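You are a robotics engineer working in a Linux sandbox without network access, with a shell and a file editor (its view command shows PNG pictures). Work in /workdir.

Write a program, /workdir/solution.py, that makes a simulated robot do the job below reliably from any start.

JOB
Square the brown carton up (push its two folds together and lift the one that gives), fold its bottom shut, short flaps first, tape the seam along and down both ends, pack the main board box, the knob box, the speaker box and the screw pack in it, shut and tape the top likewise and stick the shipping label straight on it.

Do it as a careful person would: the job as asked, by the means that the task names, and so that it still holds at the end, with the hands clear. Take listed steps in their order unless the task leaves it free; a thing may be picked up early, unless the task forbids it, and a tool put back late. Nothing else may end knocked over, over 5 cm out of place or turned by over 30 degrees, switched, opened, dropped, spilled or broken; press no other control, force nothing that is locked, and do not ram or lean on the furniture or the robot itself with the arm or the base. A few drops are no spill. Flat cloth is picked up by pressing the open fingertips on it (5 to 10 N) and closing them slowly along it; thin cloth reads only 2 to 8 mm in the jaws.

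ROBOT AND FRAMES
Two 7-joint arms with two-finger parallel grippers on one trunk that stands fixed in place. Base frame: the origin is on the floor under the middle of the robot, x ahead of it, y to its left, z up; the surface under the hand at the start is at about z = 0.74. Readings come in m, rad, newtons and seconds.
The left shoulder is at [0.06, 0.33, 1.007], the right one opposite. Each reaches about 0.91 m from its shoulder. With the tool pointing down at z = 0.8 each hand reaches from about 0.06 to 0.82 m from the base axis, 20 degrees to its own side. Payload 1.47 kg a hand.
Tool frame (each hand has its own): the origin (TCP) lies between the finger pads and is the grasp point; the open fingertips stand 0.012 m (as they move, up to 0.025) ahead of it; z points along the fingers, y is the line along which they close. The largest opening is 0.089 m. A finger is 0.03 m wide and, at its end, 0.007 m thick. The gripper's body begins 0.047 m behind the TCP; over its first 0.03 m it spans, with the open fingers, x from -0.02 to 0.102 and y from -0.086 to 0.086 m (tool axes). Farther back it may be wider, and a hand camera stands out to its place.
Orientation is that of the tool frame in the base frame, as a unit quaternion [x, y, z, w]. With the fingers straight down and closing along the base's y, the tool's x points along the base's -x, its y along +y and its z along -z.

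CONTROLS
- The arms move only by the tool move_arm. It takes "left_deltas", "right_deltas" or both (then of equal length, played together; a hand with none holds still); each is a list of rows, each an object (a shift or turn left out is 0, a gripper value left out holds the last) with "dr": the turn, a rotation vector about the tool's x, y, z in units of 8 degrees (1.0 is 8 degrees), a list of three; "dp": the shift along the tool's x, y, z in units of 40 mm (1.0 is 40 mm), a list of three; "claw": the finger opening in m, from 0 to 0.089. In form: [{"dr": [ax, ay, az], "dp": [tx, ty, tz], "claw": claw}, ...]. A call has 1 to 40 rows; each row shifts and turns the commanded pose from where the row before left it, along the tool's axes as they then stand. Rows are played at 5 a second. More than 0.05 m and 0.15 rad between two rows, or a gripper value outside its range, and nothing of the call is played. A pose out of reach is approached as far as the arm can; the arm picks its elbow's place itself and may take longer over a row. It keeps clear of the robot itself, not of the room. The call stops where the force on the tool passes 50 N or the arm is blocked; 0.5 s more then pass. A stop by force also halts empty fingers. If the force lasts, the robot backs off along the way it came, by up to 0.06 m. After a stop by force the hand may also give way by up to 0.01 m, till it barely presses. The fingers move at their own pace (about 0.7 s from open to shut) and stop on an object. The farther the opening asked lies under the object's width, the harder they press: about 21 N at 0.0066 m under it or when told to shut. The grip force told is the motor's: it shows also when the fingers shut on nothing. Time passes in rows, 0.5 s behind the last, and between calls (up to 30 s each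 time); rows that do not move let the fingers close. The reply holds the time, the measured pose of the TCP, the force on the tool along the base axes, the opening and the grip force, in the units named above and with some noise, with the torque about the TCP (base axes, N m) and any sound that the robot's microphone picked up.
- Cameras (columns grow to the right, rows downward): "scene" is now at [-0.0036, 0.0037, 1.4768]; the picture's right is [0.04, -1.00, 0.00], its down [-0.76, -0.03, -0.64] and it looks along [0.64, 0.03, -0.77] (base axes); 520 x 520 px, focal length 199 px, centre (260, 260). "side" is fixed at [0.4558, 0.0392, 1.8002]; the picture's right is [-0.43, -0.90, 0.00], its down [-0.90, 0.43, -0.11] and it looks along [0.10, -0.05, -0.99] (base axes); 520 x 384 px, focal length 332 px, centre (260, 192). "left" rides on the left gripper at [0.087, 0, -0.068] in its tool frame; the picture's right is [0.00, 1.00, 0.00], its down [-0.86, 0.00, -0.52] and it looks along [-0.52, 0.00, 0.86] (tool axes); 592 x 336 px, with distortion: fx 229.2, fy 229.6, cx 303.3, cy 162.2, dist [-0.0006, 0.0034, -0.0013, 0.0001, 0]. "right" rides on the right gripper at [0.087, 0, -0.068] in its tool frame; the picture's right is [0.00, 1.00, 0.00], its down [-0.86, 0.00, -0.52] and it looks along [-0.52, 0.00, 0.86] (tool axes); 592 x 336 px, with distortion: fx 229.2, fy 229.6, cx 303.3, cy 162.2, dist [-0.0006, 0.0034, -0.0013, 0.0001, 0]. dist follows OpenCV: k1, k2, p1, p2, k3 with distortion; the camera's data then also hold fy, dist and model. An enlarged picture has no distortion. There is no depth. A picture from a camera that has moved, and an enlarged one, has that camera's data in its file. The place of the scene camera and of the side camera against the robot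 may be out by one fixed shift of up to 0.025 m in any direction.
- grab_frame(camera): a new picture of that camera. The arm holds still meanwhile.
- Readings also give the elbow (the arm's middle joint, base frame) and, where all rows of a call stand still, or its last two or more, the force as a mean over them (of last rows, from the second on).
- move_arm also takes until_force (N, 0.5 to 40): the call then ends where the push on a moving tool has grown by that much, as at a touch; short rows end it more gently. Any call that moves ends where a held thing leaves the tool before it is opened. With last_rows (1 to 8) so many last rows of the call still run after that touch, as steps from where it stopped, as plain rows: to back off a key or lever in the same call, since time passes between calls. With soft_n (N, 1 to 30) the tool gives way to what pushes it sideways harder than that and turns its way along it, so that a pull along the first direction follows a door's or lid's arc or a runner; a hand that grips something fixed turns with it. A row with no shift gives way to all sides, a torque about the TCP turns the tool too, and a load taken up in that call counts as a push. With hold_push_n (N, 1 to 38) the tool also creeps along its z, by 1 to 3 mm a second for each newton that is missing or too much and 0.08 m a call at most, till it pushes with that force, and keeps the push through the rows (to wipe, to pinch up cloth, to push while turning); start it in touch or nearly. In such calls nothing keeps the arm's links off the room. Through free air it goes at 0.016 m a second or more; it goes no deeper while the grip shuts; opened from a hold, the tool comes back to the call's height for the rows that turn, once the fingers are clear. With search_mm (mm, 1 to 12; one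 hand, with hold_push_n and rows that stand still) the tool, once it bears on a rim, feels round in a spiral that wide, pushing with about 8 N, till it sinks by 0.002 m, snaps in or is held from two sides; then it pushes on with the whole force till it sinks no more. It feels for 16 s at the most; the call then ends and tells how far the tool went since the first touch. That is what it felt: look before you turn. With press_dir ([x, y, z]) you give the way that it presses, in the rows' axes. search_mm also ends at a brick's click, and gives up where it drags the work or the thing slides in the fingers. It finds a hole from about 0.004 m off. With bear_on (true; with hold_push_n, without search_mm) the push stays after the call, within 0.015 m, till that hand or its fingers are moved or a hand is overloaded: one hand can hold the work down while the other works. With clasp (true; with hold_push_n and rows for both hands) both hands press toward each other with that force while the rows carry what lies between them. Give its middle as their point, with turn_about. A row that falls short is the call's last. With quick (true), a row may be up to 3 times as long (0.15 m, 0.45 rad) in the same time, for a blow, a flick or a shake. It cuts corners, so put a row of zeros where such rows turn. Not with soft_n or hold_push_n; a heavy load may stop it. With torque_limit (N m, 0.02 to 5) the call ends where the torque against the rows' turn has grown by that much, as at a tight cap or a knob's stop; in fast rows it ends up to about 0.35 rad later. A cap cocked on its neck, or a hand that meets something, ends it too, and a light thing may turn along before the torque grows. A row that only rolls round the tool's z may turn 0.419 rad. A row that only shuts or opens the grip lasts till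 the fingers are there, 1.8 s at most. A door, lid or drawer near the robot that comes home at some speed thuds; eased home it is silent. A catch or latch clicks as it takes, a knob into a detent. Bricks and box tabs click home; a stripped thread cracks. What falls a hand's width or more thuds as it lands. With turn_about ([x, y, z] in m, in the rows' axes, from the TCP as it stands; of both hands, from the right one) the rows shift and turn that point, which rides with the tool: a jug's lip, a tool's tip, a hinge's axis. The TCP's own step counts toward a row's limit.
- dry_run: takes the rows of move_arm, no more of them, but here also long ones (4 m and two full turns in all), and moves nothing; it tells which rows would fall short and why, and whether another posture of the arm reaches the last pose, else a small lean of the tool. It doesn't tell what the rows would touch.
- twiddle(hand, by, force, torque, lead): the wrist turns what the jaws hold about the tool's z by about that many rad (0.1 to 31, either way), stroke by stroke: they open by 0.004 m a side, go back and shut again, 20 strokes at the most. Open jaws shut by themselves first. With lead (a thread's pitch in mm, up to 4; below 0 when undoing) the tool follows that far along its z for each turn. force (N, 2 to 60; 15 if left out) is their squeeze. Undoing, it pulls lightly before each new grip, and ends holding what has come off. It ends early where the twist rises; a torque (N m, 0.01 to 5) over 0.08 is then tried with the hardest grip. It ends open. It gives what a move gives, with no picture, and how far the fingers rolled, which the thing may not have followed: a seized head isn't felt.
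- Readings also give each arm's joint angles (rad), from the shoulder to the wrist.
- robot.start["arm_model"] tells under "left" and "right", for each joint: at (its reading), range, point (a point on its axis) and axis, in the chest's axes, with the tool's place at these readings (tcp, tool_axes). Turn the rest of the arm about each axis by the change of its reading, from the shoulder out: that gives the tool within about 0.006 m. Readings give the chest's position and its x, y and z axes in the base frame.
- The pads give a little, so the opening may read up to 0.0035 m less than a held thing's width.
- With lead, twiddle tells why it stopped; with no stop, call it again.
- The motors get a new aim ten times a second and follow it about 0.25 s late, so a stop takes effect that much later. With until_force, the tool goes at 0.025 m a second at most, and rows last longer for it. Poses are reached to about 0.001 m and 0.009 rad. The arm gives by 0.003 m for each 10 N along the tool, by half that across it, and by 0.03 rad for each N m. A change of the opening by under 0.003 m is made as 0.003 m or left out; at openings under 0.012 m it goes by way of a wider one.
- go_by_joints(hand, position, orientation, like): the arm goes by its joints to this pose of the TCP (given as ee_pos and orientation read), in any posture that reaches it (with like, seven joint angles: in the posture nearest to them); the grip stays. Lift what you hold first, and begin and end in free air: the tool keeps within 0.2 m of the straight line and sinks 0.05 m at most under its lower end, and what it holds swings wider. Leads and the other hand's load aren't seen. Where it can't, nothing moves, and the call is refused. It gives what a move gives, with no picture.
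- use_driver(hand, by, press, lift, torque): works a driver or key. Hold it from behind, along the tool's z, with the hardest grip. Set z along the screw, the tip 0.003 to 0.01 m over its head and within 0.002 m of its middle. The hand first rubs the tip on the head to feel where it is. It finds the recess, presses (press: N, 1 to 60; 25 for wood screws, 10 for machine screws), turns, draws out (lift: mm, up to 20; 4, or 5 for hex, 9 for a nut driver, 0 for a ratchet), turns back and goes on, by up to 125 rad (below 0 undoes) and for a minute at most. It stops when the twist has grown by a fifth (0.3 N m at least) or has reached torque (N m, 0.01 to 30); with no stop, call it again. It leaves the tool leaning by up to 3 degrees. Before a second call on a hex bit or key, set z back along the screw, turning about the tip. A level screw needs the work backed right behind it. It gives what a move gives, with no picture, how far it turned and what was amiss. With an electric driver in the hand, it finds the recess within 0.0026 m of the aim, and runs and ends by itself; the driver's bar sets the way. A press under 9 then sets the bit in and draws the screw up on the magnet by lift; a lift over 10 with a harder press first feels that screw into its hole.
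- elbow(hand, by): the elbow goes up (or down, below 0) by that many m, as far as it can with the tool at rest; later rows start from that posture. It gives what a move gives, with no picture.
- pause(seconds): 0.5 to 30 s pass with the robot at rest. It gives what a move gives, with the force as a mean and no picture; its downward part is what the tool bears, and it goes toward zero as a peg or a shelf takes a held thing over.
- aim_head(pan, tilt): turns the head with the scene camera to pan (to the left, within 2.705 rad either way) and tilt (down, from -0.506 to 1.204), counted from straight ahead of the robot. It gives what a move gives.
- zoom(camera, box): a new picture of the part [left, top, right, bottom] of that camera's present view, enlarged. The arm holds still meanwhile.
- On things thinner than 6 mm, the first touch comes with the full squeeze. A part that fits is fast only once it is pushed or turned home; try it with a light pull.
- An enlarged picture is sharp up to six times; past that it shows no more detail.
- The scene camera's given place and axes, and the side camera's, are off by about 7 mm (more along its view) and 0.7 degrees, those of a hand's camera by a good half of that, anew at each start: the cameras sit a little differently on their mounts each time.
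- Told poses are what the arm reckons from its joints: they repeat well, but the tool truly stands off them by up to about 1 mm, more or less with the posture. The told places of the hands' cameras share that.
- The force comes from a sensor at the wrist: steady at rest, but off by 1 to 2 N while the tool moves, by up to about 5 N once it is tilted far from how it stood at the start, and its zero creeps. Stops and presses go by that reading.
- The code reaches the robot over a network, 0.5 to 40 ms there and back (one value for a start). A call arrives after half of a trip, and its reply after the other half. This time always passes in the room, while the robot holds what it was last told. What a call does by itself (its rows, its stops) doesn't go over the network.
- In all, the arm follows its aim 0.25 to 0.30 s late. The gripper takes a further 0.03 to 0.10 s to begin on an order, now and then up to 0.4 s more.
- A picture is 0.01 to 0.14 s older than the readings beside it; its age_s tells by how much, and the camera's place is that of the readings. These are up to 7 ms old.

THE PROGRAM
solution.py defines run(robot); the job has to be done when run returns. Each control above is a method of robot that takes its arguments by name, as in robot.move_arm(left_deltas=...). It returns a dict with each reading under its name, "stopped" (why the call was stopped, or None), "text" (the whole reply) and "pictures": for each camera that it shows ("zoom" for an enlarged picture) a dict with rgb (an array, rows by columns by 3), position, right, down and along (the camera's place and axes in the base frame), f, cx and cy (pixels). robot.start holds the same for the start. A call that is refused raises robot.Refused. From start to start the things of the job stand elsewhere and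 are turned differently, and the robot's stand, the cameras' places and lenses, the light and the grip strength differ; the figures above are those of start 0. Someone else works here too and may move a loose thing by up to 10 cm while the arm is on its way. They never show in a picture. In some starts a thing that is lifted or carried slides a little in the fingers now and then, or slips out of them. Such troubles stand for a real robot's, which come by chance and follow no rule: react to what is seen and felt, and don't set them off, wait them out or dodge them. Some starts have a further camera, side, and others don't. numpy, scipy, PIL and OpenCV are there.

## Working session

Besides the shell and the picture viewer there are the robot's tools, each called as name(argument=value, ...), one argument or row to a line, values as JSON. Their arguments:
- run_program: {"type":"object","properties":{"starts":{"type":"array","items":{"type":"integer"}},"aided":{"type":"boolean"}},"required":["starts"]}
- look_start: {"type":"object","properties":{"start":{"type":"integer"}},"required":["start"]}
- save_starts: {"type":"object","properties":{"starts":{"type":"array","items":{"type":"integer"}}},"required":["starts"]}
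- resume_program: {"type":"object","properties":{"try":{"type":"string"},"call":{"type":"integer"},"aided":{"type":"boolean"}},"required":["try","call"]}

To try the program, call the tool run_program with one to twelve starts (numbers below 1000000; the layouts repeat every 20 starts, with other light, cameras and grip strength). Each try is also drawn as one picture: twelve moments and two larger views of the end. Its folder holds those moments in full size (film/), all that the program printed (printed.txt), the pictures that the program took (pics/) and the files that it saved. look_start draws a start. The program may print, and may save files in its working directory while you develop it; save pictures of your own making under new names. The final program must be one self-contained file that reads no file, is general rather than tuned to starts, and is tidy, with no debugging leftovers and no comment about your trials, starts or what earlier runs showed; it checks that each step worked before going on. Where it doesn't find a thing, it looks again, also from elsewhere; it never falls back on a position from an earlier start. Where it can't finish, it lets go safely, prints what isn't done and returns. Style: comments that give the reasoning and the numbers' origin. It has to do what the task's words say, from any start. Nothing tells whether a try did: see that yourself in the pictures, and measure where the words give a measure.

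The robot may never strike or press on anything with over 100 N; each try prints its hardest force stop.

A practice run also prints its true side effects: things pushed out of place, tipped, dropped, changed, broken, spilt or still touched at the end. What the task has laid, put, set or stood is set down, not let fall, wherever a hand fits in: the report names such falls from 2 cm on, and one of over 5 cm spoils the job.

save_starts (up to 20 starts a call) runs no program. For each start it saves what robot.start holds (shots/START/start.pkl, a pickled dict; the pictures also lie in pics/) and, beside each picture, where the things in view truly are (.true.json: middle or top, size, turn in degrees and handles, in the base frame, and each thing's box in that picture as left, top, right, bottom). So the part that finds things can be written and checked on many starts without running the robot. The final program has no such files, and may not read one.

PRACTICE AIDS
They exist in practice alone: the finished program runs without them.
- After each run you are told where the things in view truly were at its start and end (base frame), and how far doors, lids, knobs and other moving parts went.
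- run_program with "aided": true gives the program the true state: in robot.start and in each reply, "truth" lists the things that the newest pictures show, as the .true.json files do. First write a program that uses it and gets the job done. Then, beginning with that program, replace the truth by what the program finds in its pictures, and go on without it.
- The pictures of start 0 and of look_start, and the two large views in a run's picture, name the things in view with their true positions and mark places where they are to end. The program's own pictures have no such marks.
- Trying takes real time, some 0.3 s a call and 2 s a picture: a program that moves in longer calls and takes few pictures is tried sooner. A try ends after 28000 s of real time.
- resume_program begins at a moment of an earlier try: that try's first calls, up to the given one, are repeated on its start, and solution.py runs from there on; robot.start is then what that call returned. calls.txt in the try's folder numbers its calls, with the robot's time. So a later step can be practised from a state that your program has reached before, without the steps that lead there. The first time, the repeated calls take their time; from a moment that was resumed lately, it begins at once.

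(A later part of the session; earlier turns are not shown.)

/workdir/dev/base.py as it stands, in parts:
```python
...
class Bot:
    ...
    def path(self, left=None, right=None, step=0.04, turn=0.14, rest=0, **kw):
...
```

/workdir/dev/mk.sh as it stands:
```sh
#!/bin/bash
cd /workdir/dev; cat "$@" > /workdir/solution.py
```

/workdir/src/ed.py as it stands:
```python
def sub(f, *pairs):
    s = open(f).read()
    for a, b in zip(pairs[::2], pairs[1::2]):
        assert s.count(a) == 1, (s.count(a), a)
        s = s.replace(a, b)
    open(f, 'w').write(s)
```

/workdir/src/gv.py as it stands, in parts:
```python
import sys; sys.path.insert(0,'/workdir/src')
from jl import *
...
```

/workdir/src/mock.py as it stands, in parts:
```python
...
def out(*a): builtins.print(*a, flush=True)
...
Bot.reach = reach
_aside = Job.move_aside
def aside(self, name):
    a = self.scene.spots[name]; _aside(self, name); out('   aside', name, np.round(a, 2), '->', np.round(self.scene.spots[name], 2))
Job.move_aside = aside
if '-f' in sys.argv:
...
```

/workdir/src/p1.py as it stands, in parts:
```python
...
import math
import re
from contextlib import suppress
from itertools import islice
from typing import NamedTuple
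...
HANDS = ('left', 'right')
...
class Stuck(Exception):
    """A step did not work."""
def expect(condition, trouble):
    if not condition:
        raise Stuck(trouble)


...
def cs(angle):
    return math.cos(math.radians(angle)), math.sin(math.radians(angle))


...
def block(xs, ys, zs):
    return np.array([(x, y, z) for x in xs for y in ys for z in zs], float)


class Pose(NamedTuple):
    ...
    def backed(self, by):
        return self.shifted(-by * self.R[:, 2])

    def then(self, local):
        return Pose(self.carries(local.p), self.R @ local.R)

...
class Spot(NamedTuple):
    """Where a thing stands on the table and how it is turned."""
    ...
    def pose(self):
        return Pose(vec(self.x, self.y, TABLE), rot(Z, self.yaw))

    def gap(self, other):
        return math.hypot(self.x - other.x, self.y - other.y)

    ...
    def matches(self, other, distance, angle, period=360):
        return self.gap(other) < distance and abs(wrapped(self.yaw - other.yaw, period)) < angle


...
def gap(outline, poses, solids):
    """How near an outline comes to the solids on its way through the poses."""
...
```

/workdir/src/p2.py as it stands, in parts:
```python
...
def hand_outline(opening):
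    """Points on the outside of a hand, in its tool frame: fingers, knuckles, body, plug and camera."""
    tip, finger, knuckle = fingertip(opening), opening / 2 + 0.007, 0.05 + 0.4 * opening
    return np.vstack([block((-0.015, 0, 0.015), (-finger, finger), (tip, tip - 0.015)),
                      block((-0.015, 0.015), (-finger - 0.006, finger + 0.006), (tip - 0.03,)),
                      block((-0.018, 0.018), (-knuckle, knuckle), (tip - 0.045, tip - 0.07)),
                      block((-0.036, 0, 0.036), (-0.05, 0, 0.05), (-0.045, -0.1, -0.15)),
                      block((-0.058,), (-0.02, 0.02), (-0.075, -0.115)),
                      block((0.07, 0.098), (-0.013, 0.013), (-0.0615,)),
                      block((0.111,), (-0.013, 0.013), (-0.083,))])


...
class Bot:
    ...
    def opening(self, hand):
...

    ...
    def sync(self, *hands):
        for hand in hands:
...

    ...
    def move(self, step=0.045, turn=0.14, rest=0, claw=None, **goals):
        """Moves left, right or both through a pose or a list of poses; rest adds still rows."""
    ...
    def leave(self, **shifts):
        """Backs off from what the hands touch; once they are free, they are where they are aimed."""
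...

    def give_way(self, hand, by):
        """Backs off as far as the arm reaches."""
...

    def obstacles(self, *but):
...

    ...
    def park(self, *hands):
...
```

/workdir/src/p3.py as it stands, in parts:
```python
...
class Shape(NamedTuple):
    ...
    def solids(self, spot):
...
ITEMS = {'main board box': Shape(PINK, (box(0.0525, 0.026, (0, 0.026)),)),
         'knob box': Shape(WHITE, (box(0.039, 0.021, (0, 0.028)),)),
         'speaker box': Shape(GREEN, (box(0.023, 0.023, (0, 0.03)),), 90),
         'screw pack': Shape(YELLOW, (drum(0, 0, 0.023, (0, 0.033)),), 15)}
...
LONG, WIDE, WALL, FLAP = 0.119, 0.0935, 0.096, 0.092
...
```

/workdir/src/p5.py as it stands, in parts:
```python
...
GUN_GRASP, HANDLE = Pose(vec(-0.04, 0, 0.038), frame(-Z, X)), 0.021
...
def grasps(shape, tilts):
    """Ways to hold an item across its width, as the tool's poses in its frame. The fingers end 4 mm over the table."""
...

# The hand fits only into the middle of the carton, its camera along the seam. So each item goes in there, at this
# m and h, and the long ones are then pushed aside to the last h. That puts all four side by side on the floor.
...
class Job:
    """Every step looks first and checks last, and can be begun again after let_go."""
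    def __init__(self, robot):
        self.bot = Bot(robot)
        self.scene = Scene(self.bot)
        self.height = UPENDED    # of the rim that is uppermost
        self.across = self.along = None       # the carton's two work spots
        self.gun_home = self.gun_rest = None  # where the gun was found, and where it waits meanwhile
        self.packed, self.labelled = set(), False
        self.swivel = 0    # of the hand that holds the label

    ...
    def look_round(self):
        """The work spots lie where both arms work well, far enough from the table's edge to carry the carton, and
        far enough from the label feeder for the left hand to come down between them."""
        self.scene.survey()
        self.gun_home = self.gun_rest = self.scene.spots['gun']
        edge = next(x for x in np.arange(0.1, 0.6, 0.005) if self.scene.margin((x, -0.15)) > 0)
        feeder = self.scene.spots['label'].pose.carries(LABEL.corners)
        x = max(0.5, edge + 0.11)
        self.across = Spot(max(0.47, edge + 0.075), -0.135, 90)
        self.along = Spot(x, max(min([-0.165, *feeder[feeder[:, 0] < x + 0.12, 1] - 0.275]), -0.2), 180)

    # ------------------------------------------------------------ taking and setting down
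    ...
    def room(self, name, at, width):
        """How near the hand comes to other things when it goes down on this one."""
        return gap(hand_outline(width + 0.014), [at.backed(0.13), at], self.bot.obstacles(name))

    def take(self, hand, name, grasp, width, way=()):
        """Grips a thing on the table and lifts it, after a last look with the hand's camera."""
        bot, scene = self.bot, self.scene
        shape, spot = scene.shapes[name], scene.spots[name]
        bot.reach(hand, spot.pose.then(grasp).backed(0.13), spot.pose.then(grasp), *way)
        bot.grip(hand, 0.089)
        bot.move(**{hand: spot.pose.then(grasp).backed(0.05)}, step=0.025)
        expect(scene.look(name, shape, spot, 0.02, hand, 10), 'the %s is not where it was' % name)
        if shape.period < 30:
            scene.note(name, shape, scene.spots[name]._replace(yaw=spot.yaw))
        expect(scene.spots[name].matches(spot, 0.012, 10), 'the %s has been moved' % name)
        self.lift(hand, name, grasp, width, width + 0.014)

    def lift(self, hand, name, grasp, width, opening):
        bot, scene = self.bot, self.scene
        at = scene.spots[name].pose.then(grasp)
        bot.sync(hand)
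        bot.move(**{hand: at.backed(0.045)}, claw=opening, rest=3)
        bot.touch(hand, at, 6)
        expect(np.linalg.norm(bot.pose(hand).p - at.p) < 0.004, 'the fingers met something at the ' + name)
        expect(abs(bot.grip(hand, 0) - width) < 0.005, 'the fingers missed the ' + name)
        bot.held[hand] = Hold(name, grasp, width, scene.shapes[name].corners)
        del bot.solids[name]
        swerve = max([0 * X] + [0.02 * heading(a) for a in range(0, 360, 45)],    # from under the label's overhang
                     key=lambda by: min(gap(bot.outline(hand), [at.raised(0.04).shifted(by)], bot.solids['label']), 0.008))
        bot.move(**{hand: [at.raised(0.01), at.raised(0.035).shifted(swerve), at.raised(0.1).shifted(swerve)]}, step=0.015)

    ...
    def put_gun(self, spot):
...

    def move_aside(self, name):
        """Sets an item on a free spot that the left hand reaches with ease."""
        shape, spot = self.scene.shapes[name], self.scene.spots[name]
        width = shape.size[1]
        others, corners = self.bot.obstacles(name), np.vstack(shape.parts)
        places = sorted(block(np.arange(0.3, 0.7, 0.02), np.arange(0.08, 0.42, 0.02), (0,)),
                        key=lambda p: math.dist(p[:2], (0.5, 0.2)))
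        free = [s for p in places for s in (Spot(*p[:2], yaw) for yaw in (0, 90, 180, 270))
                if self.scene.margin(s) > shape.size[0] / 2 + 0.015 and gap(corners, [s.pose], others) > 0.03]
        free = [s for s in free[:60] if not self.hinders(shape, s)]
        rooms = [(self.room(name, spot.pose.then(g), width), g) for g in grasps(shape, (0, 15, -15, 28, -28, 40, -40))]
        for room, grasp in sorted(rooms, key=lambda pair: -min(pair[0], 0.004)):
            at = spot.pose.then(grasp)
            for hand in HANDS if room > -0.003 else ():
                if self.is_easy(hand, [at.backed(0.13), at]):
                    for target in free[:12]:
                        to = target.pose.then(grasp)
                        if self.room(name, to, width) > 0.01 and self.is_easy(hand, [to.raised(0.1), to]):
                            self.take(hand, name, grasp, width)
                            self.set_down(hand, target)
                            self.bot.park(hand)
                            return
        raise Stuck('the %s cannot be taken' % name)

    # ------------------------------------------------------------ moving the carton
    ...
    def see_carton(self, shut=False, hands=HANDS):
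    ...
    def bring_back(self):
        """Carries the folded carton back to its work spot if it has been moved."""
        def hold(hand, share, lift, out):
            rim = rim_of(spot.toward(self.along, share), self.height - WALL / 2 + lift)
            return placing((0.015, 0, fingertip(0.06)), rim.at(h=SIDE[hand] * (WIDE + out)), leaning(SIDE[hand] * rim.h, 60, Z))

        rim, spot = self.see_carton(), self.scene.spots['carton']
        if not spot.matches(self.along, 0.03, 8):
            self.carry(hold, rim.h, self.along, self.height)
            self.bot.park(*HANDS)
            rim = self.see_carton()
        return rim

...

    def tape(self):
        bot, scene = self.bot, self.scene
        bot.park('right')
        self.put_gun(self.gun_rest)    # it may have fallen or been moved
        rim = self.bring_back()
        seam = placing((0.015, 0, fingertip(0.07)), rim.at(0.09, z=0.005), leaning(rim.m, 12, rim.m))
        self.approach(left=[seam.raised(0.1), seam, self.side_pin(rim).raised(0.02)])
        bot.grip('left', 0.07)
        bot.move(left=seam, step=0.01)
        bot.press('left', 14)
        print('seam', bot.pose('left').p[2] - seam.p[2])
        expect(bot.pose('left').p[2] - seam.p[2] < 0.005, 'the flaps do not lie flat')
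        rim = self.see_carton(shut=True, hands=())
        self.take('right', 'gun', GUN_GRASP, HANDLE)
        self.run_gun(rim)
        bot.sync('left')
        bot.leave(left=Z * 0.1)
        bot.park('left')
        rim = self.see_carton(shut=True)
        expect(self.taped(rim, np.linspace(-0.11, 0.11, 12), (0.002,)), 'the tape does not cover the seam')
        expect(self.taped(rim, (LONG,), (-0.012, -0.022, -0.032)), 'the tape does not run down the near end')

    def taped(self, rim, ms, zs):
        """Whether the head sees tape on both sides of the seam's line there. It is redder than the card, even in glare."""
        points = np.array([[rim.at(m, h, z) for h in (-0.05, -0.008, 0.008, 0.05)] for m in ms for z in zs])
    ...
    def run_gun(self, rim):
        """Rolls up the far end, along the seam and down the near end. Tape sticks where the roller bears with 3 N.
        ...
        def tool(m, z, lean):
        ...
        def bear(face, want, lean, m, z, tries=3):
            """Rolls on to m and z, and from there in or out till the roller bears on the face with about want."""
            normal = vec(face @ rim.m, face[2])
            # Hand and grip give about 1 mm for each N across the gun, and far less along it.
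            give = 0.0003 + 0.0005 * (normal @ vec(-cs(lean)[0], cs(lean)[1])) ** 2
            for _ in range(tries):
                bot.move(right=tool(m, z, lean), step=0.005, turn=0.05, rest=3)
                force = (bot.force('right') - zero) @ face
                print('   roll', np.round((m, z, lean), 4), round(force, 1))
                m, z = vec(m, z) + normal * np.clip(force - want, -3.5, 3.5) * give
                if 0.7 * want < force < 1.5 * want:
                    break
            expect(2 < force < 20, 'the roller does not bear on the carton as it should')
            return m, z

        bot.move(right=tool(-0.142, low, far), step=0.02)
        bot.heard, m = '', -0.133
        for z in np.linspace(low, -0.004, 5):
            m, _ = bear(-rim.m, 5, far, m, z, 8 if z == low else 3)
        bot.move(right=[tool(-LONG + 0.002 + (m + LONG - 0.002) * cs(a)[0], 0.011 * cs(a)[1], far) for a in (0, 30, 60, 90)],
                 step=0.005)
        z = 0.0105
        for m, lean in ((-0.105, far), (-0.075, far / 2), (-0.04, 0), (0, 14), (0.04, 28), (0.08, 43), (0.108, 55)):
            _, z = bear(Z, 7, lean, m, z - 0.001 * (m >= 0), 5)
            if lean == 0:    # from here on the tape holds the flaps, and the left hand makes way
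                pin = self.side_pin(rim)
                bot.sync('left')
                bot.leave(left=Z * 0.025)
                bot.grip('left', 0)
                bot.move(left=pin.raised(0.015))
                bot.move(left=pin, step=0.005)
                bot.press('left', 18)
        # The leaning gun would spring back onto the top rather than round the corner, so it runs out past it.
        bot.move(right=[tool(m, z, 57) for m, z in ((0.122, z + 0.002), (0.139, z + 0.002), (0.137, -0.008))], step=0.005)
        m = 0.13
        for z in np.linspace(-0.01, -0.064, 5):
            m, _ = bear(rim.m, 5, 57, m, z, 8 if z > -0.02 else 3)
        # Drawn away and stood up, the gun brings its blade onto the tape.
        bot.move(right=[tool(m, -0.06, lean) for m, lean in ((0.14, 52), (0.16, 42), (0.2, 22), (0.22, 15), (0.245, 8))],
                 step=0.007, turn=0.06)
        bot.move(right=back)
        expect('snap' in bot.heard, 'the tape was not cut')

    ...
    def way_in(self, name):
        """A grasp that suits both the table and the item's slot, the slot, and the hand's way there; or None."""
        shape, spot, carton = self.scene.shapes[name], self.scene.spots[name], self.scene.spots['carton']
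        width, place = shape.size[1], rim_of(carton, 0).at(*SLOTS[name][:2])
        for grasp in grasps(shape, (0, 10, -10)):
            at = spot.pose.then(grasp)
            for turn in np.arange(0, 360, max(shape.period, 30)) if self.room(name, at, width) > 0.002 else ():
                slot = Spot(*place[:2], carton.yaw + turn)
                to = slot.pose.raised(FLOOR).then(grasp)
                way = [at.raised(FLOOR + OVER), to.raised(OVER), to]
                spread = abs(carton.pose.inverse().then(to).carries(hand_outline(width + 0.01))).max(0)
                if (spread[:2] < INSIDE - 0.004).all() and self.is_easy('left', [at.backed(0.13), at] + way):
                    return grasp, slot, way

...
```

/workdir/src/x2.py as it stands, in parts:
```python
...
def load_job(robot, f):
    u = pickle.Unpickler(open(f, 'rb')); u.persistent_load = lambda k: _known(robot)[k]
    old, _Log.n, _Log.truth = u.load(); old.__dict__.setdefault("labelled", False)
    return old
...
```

View /tmp/m.png

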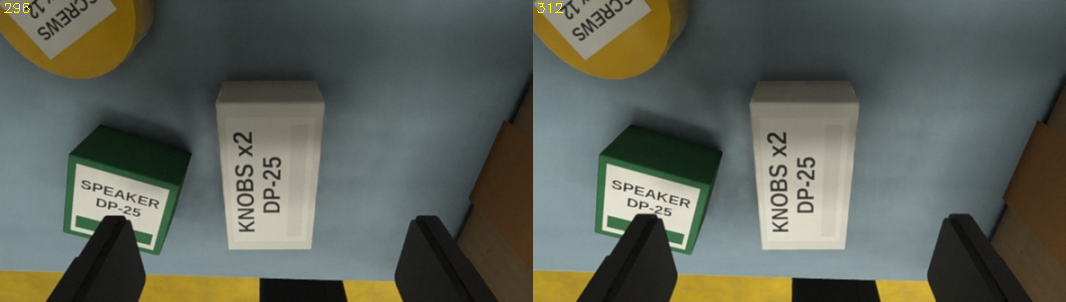

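```bash
cd /workdir/runs; for d in 061_* 048_*; do echo -n "$d: "; grep -E "roll \[-0.1[0-9]* +-0.004 |roll \[-0.105 +0.0105" $d/log.txt | sed -E 's/ *roll \[ *//; s/ +/ /g' | awk '{printf "%s/%s:%s  ", $1, $2, $NF}'; echo; done; sed -i 's#glob(\(.*\)\*#glob(\1*#' ../src/sh.py; cat ../src/sh.py; for d in 061_*; do grep -A3 "^#8\|^#19" $d/log.txt | grep "look.*carton" | cut -c1-90; done
```

```text
061_start15: 
061_start21: -0.12/-0.004:4.0  -0.105/0.0105:7.4  -0.1214/-0.004:4.3  -0.105/0.0105:6.7  
061_start22: -0.1226/-0.004:4.6  -0.105/0.0105:2.1  -0.1242/-0.004:3.7  -0.105/0.0105:0.0  
061_start25: -0.1195/-0.004:4.6  -0.105/0.0105:8.5  -0.1205/-0.004:4.7  -0.105/0.0105:7.3  
061_start26: -0.1205/-0.004:4.6  -0.105/0.0105:7.9  -0.1207/-0.004:4.9  -0.105/0.0105:7.6  
061_start3: -0.1212/-0.004:4.3  -0.105/0.0105:8.5  -0.1202/-0.004:4.4  -0.105/0.0105:9.3  -0.1197/-0.004:4.4  -0.105/0.0105:3.4  
061_start30: -0.1194/-0.004:4.3  -0.105/0.0105:7.7  -0.1195/-0.004:4.8  -0.105/0.0105:6.6  
061_start31: -0.1218/-0.004:4.6  -0.105/0.0105:7.4  -0.1209/-0.004:5.1  -0.105/0.0105:7.1  
061_start36: -0.1223/-0.004:4.4  -0.105/0.0105:7.3  
061_start38: -0.121/-0.004:4.4  -0.105/0.0105:7.1  
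061_start7: -0.1208/-0.004:4.5  -0.105/0.0105:0.6  -0.1228/-0.004:4.5  -0.105/0.0105:2.3  
061_start9: -0.1181/-0.004:4.8  -0.105/0.0105:7.4  -0.1203/-0.004:5.0  -0.105/0.0105:7.2  
048_start0: -0.1205/-0.004:4.2  -0.105/0.0105:6.8  -0.1213/-0.004:4.4  -0.105/0.0105:5.8  
048_start15: 
048_start17: -0.1212/-0.004:4.7  -0.105/0.0105:7.8  -0.1222/-0.004:5.0  -0.105/0.0105:9.0  
048_start19: -0.1215/-0.004:4.7  -0.105/0.0105:5.6  -0.1201/-0.004:4.4  -0.105/0.0105:5.9  
048_start3: -0.1198/-0.004:4.8  -0.105/0.0105:7.5  -0.1228/-0.004:4.6  -0.105/0.0105:8.1  
048_start4: -0.1238/-0.004:4.5  -0.105/0.0105:7.6  -0.1219/-0.004:5.0  -0.105/0.0105:10.2  
048_start7: 
048_start9: 
# sh.py run cols scale n n n ... : montage of saved zooms
import sys
from vload import *
run = glob.glob('/workdir/runs/%s*' % sys.argv[1])[0]
ns = [int(a) for a in sys.argv[4:]]
montage([vload('%s/v%03d.pkl' % (run, n))['pic']['rgb'] for n in ns], int(sys.argv[2]), scale=float(sys.argv[3]), names=ns)
  look 141 carton scene [  0.529  -0.167 179.483] 0.99 err 2.9 -0.1 -0.5 ([0.526, -0.258, 
  look 409 carton scene [  0.53   -0.167 179.278] 0.85 err -3.8 0.5 -0.7 ([0.534, -0.259, 
  look 155 carton scene [  0.497  -0.168 180.446] 0.97 err -0.5 0.9 0.4 ([0.498, -0.26, 0.
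  look 441 carton scene [  0.496  -0.167 180.191] 0.87 err -5.5 1.5 0.2 ([0.501, -0.259, 0
  look 159 carton scene [  0.503  -0.203 179.427] 0.94 err 2.0 0.7 -0.6 ([0.501, -0.295, 0
  look 426 carton scene [  0.502  -0.202 179.391] 0.89 err -2.5 1.0 -0.6 ([0.504, -0.295, 
  look 171 carton scene [  0.498  -0.169 179.564] 0.94 err 0.2 -0.5 -0.4 ([0.499, -0.26, 0
  look 459 carton scene [  0.498  -0.169 178.906] 0.96 err -3.8 0.4 -0.1 ([0.501, -0.26, 0
  look 158 carton scene [  0.497  -0.17  179.239] 0.93 err 1.1 -1.3 -0.8 ([0.496, -0.26, 0
  look 158 carton scene [  0.497  -0.167 180.081] 0.94 err -1.3 -0.8 0.1 ([0.498, -0.257, 
  look 477 carton scene [  0.498  -0.168 180.037] 0.88 err -1.1 -0.4 0.0 ([0.499, -0.26, 0
  look 172 carton scene [  0.498  -0.206 179.492] 0.91 err -0.8 -1.7 -0.5 ([0.499, -0.296,
  look 440 carton scene [  0.499  -0.205 179.102] 0.98 err -3.7 -0.6 -0.9 ([0.502, -0.296,
  look 174 carton scene [  0.498  -0.167 179.277] 0.96 err -1.3 1.0 -0.7 ([0.499, -0.259, 
  look 156 carton scene [  0.501  -0.166 179.557] 0.95 err -0.5 0.5 -0.4 ([0.501, -0.259, 
  look 156 carton scene [  0.527  -0.204 178.957] 0.98 err -0.1 -0.6 -0.0 ([0.526, -0.295,
  look 440 carton scene [  0.528  -0.202 179.839] 0.85 err -3.5 -0.1 -0.2 ([0.532, -0.294,
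  look 140 carton scene [  0.504  -0.204 178.95 ] 0.96 err 2.8 -1.1 -1.0 ([0.501, -0.295, 
  look 410 carton scene [  0.503  -0.203 179.24 ] 0.99 err -3.3 -0.6 -0.8 ([0.506, -0.294,
```

```bash
cd /workdir/src; pkill -f mock.py; cat /tmp/ma.txt /tmp/mb.txt | grep -v "hand-hand\|The carton is"; sed -i "s#run = glob.glob('/workdir/runs/%s\*' % sys.argv\[1\])\[0\]#run = sorted(glob.glob('/workdir/runs/%s*' % sys.argv[1]))[0]#" sh.py; cat > /tmp/e5.py <<'EOF'
import sys; sys.path.insert(0, '/workdir/src')
from ed import sub
sub('/workdir/src/p2.py',
'''    return np.vstack([block((-0.015, 0, 0.015), (-finger, finger), (tip, tip - 0.015)),
                      block((-0.015, 0.015), (-finger - 0.006, finger + 0.006), (tip - 0.03,)),
''', '''    return np.vstack([*[block((-0.015, -0.005, 0.005, 0.015), (-finger - more, finger + more), (tip - back,))
                        for back, more in ((0, 0), (0.015, 0.004), (0.03, 0.007))],
''')
sub('/workdir/src/p1.py', "import re\n", "import re\nfrom collections import Counter\n")
sub('/workdir/src/p5.py',
"        self.packed, self.labelled = set(), False\n",
"        self.rolled, self.packed, self.labelled = set(), set(), False\n        self.bumps = Counter()    # how often the fingers have met something beside a thing\n",
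'''        far enough from the label feeder for the left hand to come down between them."""''',
'''        far enough from the label feeder for the left hand to come down between them. For taping, the seam is turned
        so that the right shoulder comes between the gun's handle and the right wrist."""''',
'''        self.along = Spot(x, max(min([-0.165, *feeder[feeder[:, 0] < x + 0.12, 1] - 0.275]), -0.2), 180)
''', '''        y = max(min([-0.165, *feeder[feeder[:, 0] < x + 0.12, 1] - 0.275]), -0.2)
        self.along = Spot(x, y, np.interp(y, (-0.2, -0.165), (181, 184)))
''',
'''        return gap(hand_outline(width + 0.014), [at.backed(0.13), at], self.bot.obstacles(name))
''', '''        return gap(hand_outline(width + SPARE), [at.backed(0.13), at], self.bot.obstacles(name)) - 0.005 * self.bumps[name]
''',
"        self.lift(hand, name, grasp, width, width + 0.014)\n", "        self.lift(hand, name, grasp, width, width + SPARE)\n",
'''        expect(np.linalg.norm(bot.pose(hand).p - at.p) < 0.004, 'the fingers met something at the ' + name)
''', '''        if np.linalg.norm(bot.pose(hand).p - at.p) > 0.004:
            self.bumps[name] += 1
            raise Stuck('the fingers met something at the ' + name)
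''',
'''# The hand fits only into the middle of the carton''', '''SPARE = 0.012    # the jaws open so much wider than a thing; the hands' cameras place it to 3 mm

# The hand fits only into the middle of the carton''',
# moving aside
'''    def move_aside(self, name):
        """Sets an item on a free spot that the left hand reaches with ease."""
        shape, spot''', '''    def move_aside(self, name):
        """Moves an item to a free spot. If it is hemmed in, a neighbour goes first; as a last resort a finger brushes it."""
        def apart(other):
            return gap(ITEMS[other].corners, [self.scene.spots[other].pose], self.bot.solids[name])

        if not self.shift(name, 0.003):
            near = [other for other in ITEMS if other != name and other in self.bot.solids and apart(other) < 0.06]
            freed = any(self.shift(other, 0.003) for other in sorted(near, key=apart))
            expect(freed and self.shift(name, 0.003) or self.shift(name, -0.004), 'the %s cannot be taken' % name)

    def shift(self, name, least):
        """Sets an item on a free spot that the left hand reaches with ease, if the fingers have the least room at it."""
        shape, spot''',
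'''        for room, grasp in sorted(rooms, key=lambda pair: -min(pair[0], 0.004)):
            at = spot.pose.then(grasp)
            for hand in HANDS if room > -0.003 else ():''', '''        for room, grasp in sorted(rooms, key=lambda pair: -min(pair[0], 0.007)):
            at = spot.pose.then(grasp)
            for hand in HANDS if room > least else ():''',
'''                            self.bot.park(hand)
                            return
        raise Stuck('the %s cannot be taken' % name)
''', '''                            self.bot.park(hand)
                            return True
        return False
''',
'''        for grasp in grasps(shape, (0, 10, -10)):
            at = spot.pose.then(grasp)
            for turn in np.arange(0, 360, max(shape.period, 30)) if self.room(name, at, width) > 0.002 else ():
''', '''        rooms = [(self.room(name, spot.pose.then(g), width), g) for g in grasps(shape, (0, 10, -10))]
        for room, grasp in sorted(rooms, key=lambda pair: -min(pair[0], 0.007)):
            at = spot.pose.then(grasp)
            for turn in np.arange(0, 360, max(shape.period, 30)) if room > 0.003 else ():
''',
"        if not spot.matches(self.along, 0.03, 8):\n", "        if not spot.matches(self.along, 0.016, 4):\n",
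# taping
'''    def tape(self):
        bot, scene = self.bot, self.scene
        bot.park('right')
        self.put_gun(self.gun_rest)    # it may have fallen or been moved
        rim = self.bring_back()
''', '''    def tape(self):
        self.bot.park('right')
        self.put_gun(self.gun_rest)    # it may have fallen or been moved
        if self.height not in self.rolled:
            self.pin_and_roll()
        rim = self.see_carton(shut=True)
        self.rolled.remove(self.height)    # a strip that fails the check gets another one over it
        expect(self.taped(rim, np.linspace(-0.11, 0.11, 12), (0.002,)), 'the tape does not cover the seam')
        expect(self.taped(rim, (LONG,), (-0.012, -0.022, -0.032)), 'the tape does not run down the near end')

    def pin_and_roll(self):
        """The left hand holds both long flaps down at the near end, and the right one comes from the far end."""
        bot, rim = self.bot, self.bring_back()
''',
'''        self.run_gun(rim)
        bot.sync('left')
        bot.leave(left=Z * 0.1)
        bot.park('left')
        rim = self.see_carton(shut=True)
        expect(self.taped(rim, np.linspace(-0.11, 0.11, 12), (0.002,)), 'the tape does not cover the seam')
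        expect(self.taped(rim, (LONG,), (-0.012, -0.022, -0.032)), 'the tape does not run down the near end')
''', '''        try:
            self.run_gun(rim)
        except Stuck:    # the gun comes off while the carton is still held
            bot.sync('right')
            bot.give_way('right', Z * 0.1)
            raise
        bot.sync('left')
        bot.leave(left=Z * 0.1)
        bot.park('left')
''',
'''            expect(2 < force < 20, 'the roller does not bear on the carton as it should')
''', '''            expect(2 < force < 20, 'the roller does not bear on the carton as it should')
            expect(bot.opening('right') < HANDLE + 0.004, 'the gun has caught on the carton')
''',
'''        bot.move(right=[tool(-LONG + 0.002 + (m + LONG - 0.002) * cs(a)[0], 0.011 * cs(a)[1], far) for a in (0, 30, 60, 90)],
                 step=0.005)
        z = 0.0105
        for m, lean in ((-0.105, far), (-0.075, far / 2), (-0.04, 0), (0, 14), (0.04, 28), (0.08, 43), (0.108, 55)):
            _, z = bear(Z, 7, lean, m, z - 0.001 * (m >= 0), 5)
''', '''        # The upright gun is too stiff to be lifted by the corner, so it is led clear over it.
        bot.move(right=[tool(m, 0.017, far), tool(-0.114, 0.017, far)], step=0.005)
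        z = 0.011
        for m, lean in ((-0.111, far), (-0.075, far / 2), (-0.04, 0), (0, 14), (0.04, 28), (0.08, 43), (0.108, 55)):
            _, z = bear(Z, 7, lean, m, z - 0.001 * (m >= 0), 7)
''',
'''        # Drawn away and stood up, the gun brings its blade onto the tape.
''', '''        self.rolled.add(self.height)
        # Drawn away and stood up, the gun brings its blade onto the tape.
''')
sub('/workdir/src/x2.py', 'old.__dict__.setdefault("labelled", False)', '[old.__dict__.setdefault(k, v) for k, v in dict(labelled=False, rolled=set(), bumps=Counter(), swivel=0).items()]')
sub('/workdir/src/mock.py', "_aside = Job.move_aside\ndef aside(self, name):\n    a = self.scene.spots[name]; _aside(self, name); out('   aside', name, np.round(a, 2), '->', np.round(self.scene.spots[name], 2))\nJob.move_aside = aside",
"_aside = Job.shift\ndef aside(self, name, least):\n    a = self.scene.spots[name]; r = _aside(self, name, least); out('   aside', name, least, r, np.round(a, 2), '->', np.round(self.scene.spots[name], 2)); return r\nJob.shift = aside")
EOF
python3 /tmp/e5.py; (OMP_NUM_THREADS=1 python3 mock.py 18 3 0 1 2 4 5 6 7 8 > /tmp/ma.txt 2>&1 &) ; (OMP_NUM_THREADS=1 python3 mock.py 9 10 11 12 13 14 15 16 17 19 > /tmp/mb.txt 2>&1 &) ; sleep 560; cat /tmp/ma.txt /tmp/mb.txt | grep -v "hand-hand\|The carton is"
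```

```text
== layout 15
   aside main board box [0.3  0.11 1.  ] -> [ 0.42  0.28 90.  ]
   strain right -2.827 tape:710/run_gun:749
   sim 1069 s, 497 calls, 27 jumps, 0 spins, cpu 94
== layout 0
   aside screw pack [ 0.81 -0.06 62.  ] -> [  0.56   0.16 180.  ]
   strain right -2.759 tape:710/run_gun:749
   sim 1072 s, 497 calls, 20 jumps, 1 spins, cpu 99
== layout 1
== layout 9
   strain right -2.722 tape:710/run_gun:749
   sim 1033 s, 482 calls, 21 jumps, 0 spins, cpu 78
== layout 10
   aside main board box [  0.42   0.09 107.  ] -> [0.44 0.12 0.  ]
   strain right -2.721 tape:710/run_gun:749
   sim 1062 s, 496 calls, 21 jumps, 0 spins, cpu 94
== layout 11
   aside main board box [ 0.4   0.02 87.  ] -> [0.5  0.26 0.  ]
   aside screw pack [  0.7   -0.11 224.  ] -> [0.38 0.26 0.  ]
== layout 18
   aside main board box 0.003 True [  0.52  -0.02 243.  ] -> [0.5  0.26 0.  ]
   strain right -2.780 tape:717/pin_and_roll:736/run_gun:776
   sim 1104 s, 523 calls, 16 jumps, 0 spins, cpu 95
== layout 3
   strain right -2.722 tape:717/pin_and_roll:736/run_gun:776
   sim 1109 s, 526 calls, 20 jumps, 1 spins, cpu 87
== layout 0
   aside screw pack 0.003 True [ 0.81 -0.06 62.  ] -> [  0.56   0.16 180.  ]
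   strain right -3.056 tape:717/pin_and_roll:736/run_gun:776
   sim 1113 s, 526 calls, 22 jumps, 2 spins, cpu 102
== layout 1
   hand left main board box -0.001 square_up:486/push_folds:509
   strain right -2.739 tape:717/pin_and_roll:736/run_gun:776
   sim 1069 s, 511 calls, 15 jumps, 0 spins, cpu 78
== layout 2
   aside main board box 0.003 True [  0.47   0.06 110.  ] -> [0.5  0.12 0.  ]
   strain right -2.723 tape:717/pin_and_roll:736/run_gun:776
   sim 1105 s, 523 calls, 21 jumps, 0 spins, cpu 97
== layout 4
   strain right -2.731 tape:717/pin_and_roll:736/run_gun:776
   sim 1075 s, 510 calls, 19 jumps, 0 spins, cpu 93
== layout 5
== layout 9
   strain right -2.723 tape:717/pin_and_roll:736/run_gun:776
   sim 1073 s, 510 calls, 21 jumps, 0 spins, cpu 78
== layout 10
   aside main board box 0.003 True [  0.42   0.09 107.  ] -> [0.44 0.12 0.  ]
   strain right -2.722 tape:717/pin_and_roll:736/run_gun:776
   sim 1101 s, 524 calls, 20 jumps, 0 spins, cpu 96
== layout 11
   aside main board box 0.003 True [ 0.4   0.02 87.  ] -> [0.5  0.26 0.  ]
   aside screw pack 0.003 True [  0.7   -0.11 224.  ] -> [0.38 0.26 0.  ]
   strain right -2.766 tape:717/pin_and_roll:736/run_gun:776
   sim 1142 s, 538 calls, 26 jumps, 0 spins, cpu 111
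== layout 12
   aside main board box 0.003 True [  0.4    0.04 -15.  ] -> [0.5  0.22 0.  ]
   strain right -2.724 tape:717/pin_and_roll:736/run_gun:776
   sim 1128 s, 539 calls, 20 jumps, 0 spins, cpu 85
== layout 13
   aside speaker box 0.003 False [  0.42   0.11 136.  ] -> [  0.42   0.11 136.  ]
   aside screw pack 0.003 True [ 0.33  0.08 96.  ] -> [ 0.52  0.26 90.  ]
   aside speaker box 0.003 False [  0.42   0.11 136.  ] -> [  0.42   0.11 136.  ]
   aside speaker box -0.004 True [  0.42   0.11 136.  ] -> [0.6  0.26 0.  ]
   load left label -0.005 make_room:424/move_aside:439/shift:459/take:207/lift:223
   strain right -2.846 tape:717/pin_and_roll:736/run_gun:776
   hand left label -0.001 fold_far_flap:683
   sim 1137 s, 537 calls, 30 jumps, 0 spins, cpu 137
== layout 14
   aside screw pack 0.003 True [  0.64  -0.03 -40.  ] -> [0.48 0.16 0.  ]
```

```bash
cd /workdir; ps aux | grep -c "mock.py"; grep -v "hand-hand\|The carton is" /tmp/ma.txt | cut -c1-200 | tail -60; echo ------; grep -v "hand-hand\|The carton is" /tmp/mb.txt | cut -c1-200 | tail -60
```

```text
3
== layout 18
   aside main board box 0.003 True [  0.52  -0.02 243.  ] -> [0.5  0.26 0.  ]
   strain right -2.780 tape:717/pin_and_roll:736/run_gun:776
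   sim 1104 s, 523 calls, 16 jumps, 0 spins, cpu 95
== layout 3
   strain right -2.722 tape:717/pin_and_roll:736/run_gun:776
   sim 1109 s, 526 calls, 20 jumps, 1 spins, cpu 87
== layout 0
   aside screw pack 0.003 True [ 0.81 -0.06 62.  ] -> [  0.56   0.16 180.  ]
   strain right -3.056 tape:717/pin_and_roll:736/run_gun:776
   sim 1113 s, 526 calls, 22 jumps, 2 spins, cpu 102
== layout 1
   hand left main board box -0.001 square_up:486/push_folds:509
   strain right -2.739 tape:717/pin_and_roll:736/run_gun:776
   sim 1069 s, 511 calls, 15 jumps, 0 spins, cpu 78
== layout 2
   aside main board box 0.003 True [  0.47   0.06 110.  ] -> [0.5  0.12 0.  ]
   strain right -2.723 tape:717/pin_and_roll:736/run_gun:776
   sim 1105 s, 523 calls, 21 jumps, 0 spins, cpu 97
== layout 4
   strain right -2.731 tape:717/pin_and_roll:736/run_gun:776
   sim 1075 s, 510 calls, 19 jumps, 0 spins, cpu 93
== layout 5
------
== layout 9
   strain right -2.723 tape:717/pin_and_roll:736/run_gun:776
   sim 1073 s, 510 calls, 21 jumps, 0 spins, cpu 78
== layout 10
   aside main board box 0.003 True [  0.42   0.09 107.  ] -> [0.44 0.12 0.  ]
   strain right -2.722 tape:717/pin_and_roll:736/run_gun:776
   sim 1101 s, 524 calls, 20 jumps, 0 spins, cpu 96
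== layout 11
   aside main board box 0.003 True [ 0.4   0.02 87.  ] -> [0.5  0.26 0.  ]
   aside screw pack 0.003 True [  0.7   -0.11 224.  ] -> [0.38 0.26 0.  ]
   strain right -2.766 tape:717/pin_and_roll:736/run_gun:776
   sim 1142 s, 538 calls, 26 jumps, 0 spins, cpu 111
== layout 12
   aside main board box 0.003 True [  0.4    0.04 -15.  ] -> [0.5  0.22 0.  ]
   strain right -2.724 tape:717/pin_and_roll:736/run_gun:776
   sim 1128 s, 539 calls, 20 jumps, 0 spins, cpu 85
== layout 13
   aside speaker box 0.003 False [  0.42   0.11 136.  ] -> [  0.42   0.11 136.  ]
   aside screw pack 0.003 True [ 0.33  0.08 96.  ] -> [ 0.52  0.26 90.  ]
   aside speaker box 0.003 False [  0.42   0.11 136.  ] -> [  0.42   0.11 136.  ]
   aside speaker box -0.004 True [  0.42   0.11 136.  ] -> [0.6  0.26 0.  ]
   load left label -0.005 make_room:424/move_aside:439/shift:459/take:207/lift:223
   strain right -2.846 tape:717/pin_and_roll:736/run_gun:776
   hand left label -0.001 fold_far_flap:683
   sim 1137 s, 537 calls, 30 jumps, 0 spins, cpu 137
== layout 14
   aside screw pack 0.003 True [  0.64  -0.03 -40.  ] -> [0.48 0.16 0.  ]
   aside knob box 0.003 True [  0.79   0.14 234.  ] -> [0.5 0.3 0. ]
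```

```bash
cd /workdir; wc -l src/p*.py; cat src/dv.sh src/mk.sh src/sm.sh
```

```text
   161 src/p1.py
   156 src/p1_v4.py
   310 src/p2.py
   278 src/p2_v2.py
   299 src/p2_v5.py
   298 src/p3.py
   282 src/p3_v4.py
   170 src/p4.py
   968 src/p5.py
   660 src/p5_v1.py
   662 src/p5_v2.py
   760 src/p5_v3.py
   834 src/p5_v4.py
   921 src/p5_v5.py
    18 src/p6.py
  6777 total
#!/bin/bash
# dv.sh LAST TRIES [rundir step [patch]]  -> dev build
cd /workdir/src
if [ -n "$3" ]; then R="('$3', $4)"; grep "^#$4 " ../runs/$3/log.txt; else R=None; fi
echo "KEEP = True; LAST = $1; TRIES = $2; RESUME = $R; PATCH = '''$5'''" > /tmp/cfg.py
cat p1.py p2.py p3.py p4.py p5.py devlog.py drops.py /tmp/cfg.py x2.py > ../solution.py
python3 -c "import ast;ast.parse(open('/workdir/solution.py').read())"
#!/bin/bash
cd /workdir/src; cat "$@" > /workdir/solution.py; python3 -m pyflakes /workdir/solution.py 2>/dev/null | grep -v redefinition
#!/bin/bash
# sm.sh RUN : short summary of a batch
for d in /workdir/runs/$1_*; do echo "== $(basename $d) refused $(grep -c REFUSED $d/log.txt)"; grep -E "TROUB|GAVE|Error|could not|^label|^END" $d/log.txt | cut -c1-170 | head -${2:-8}; done
```

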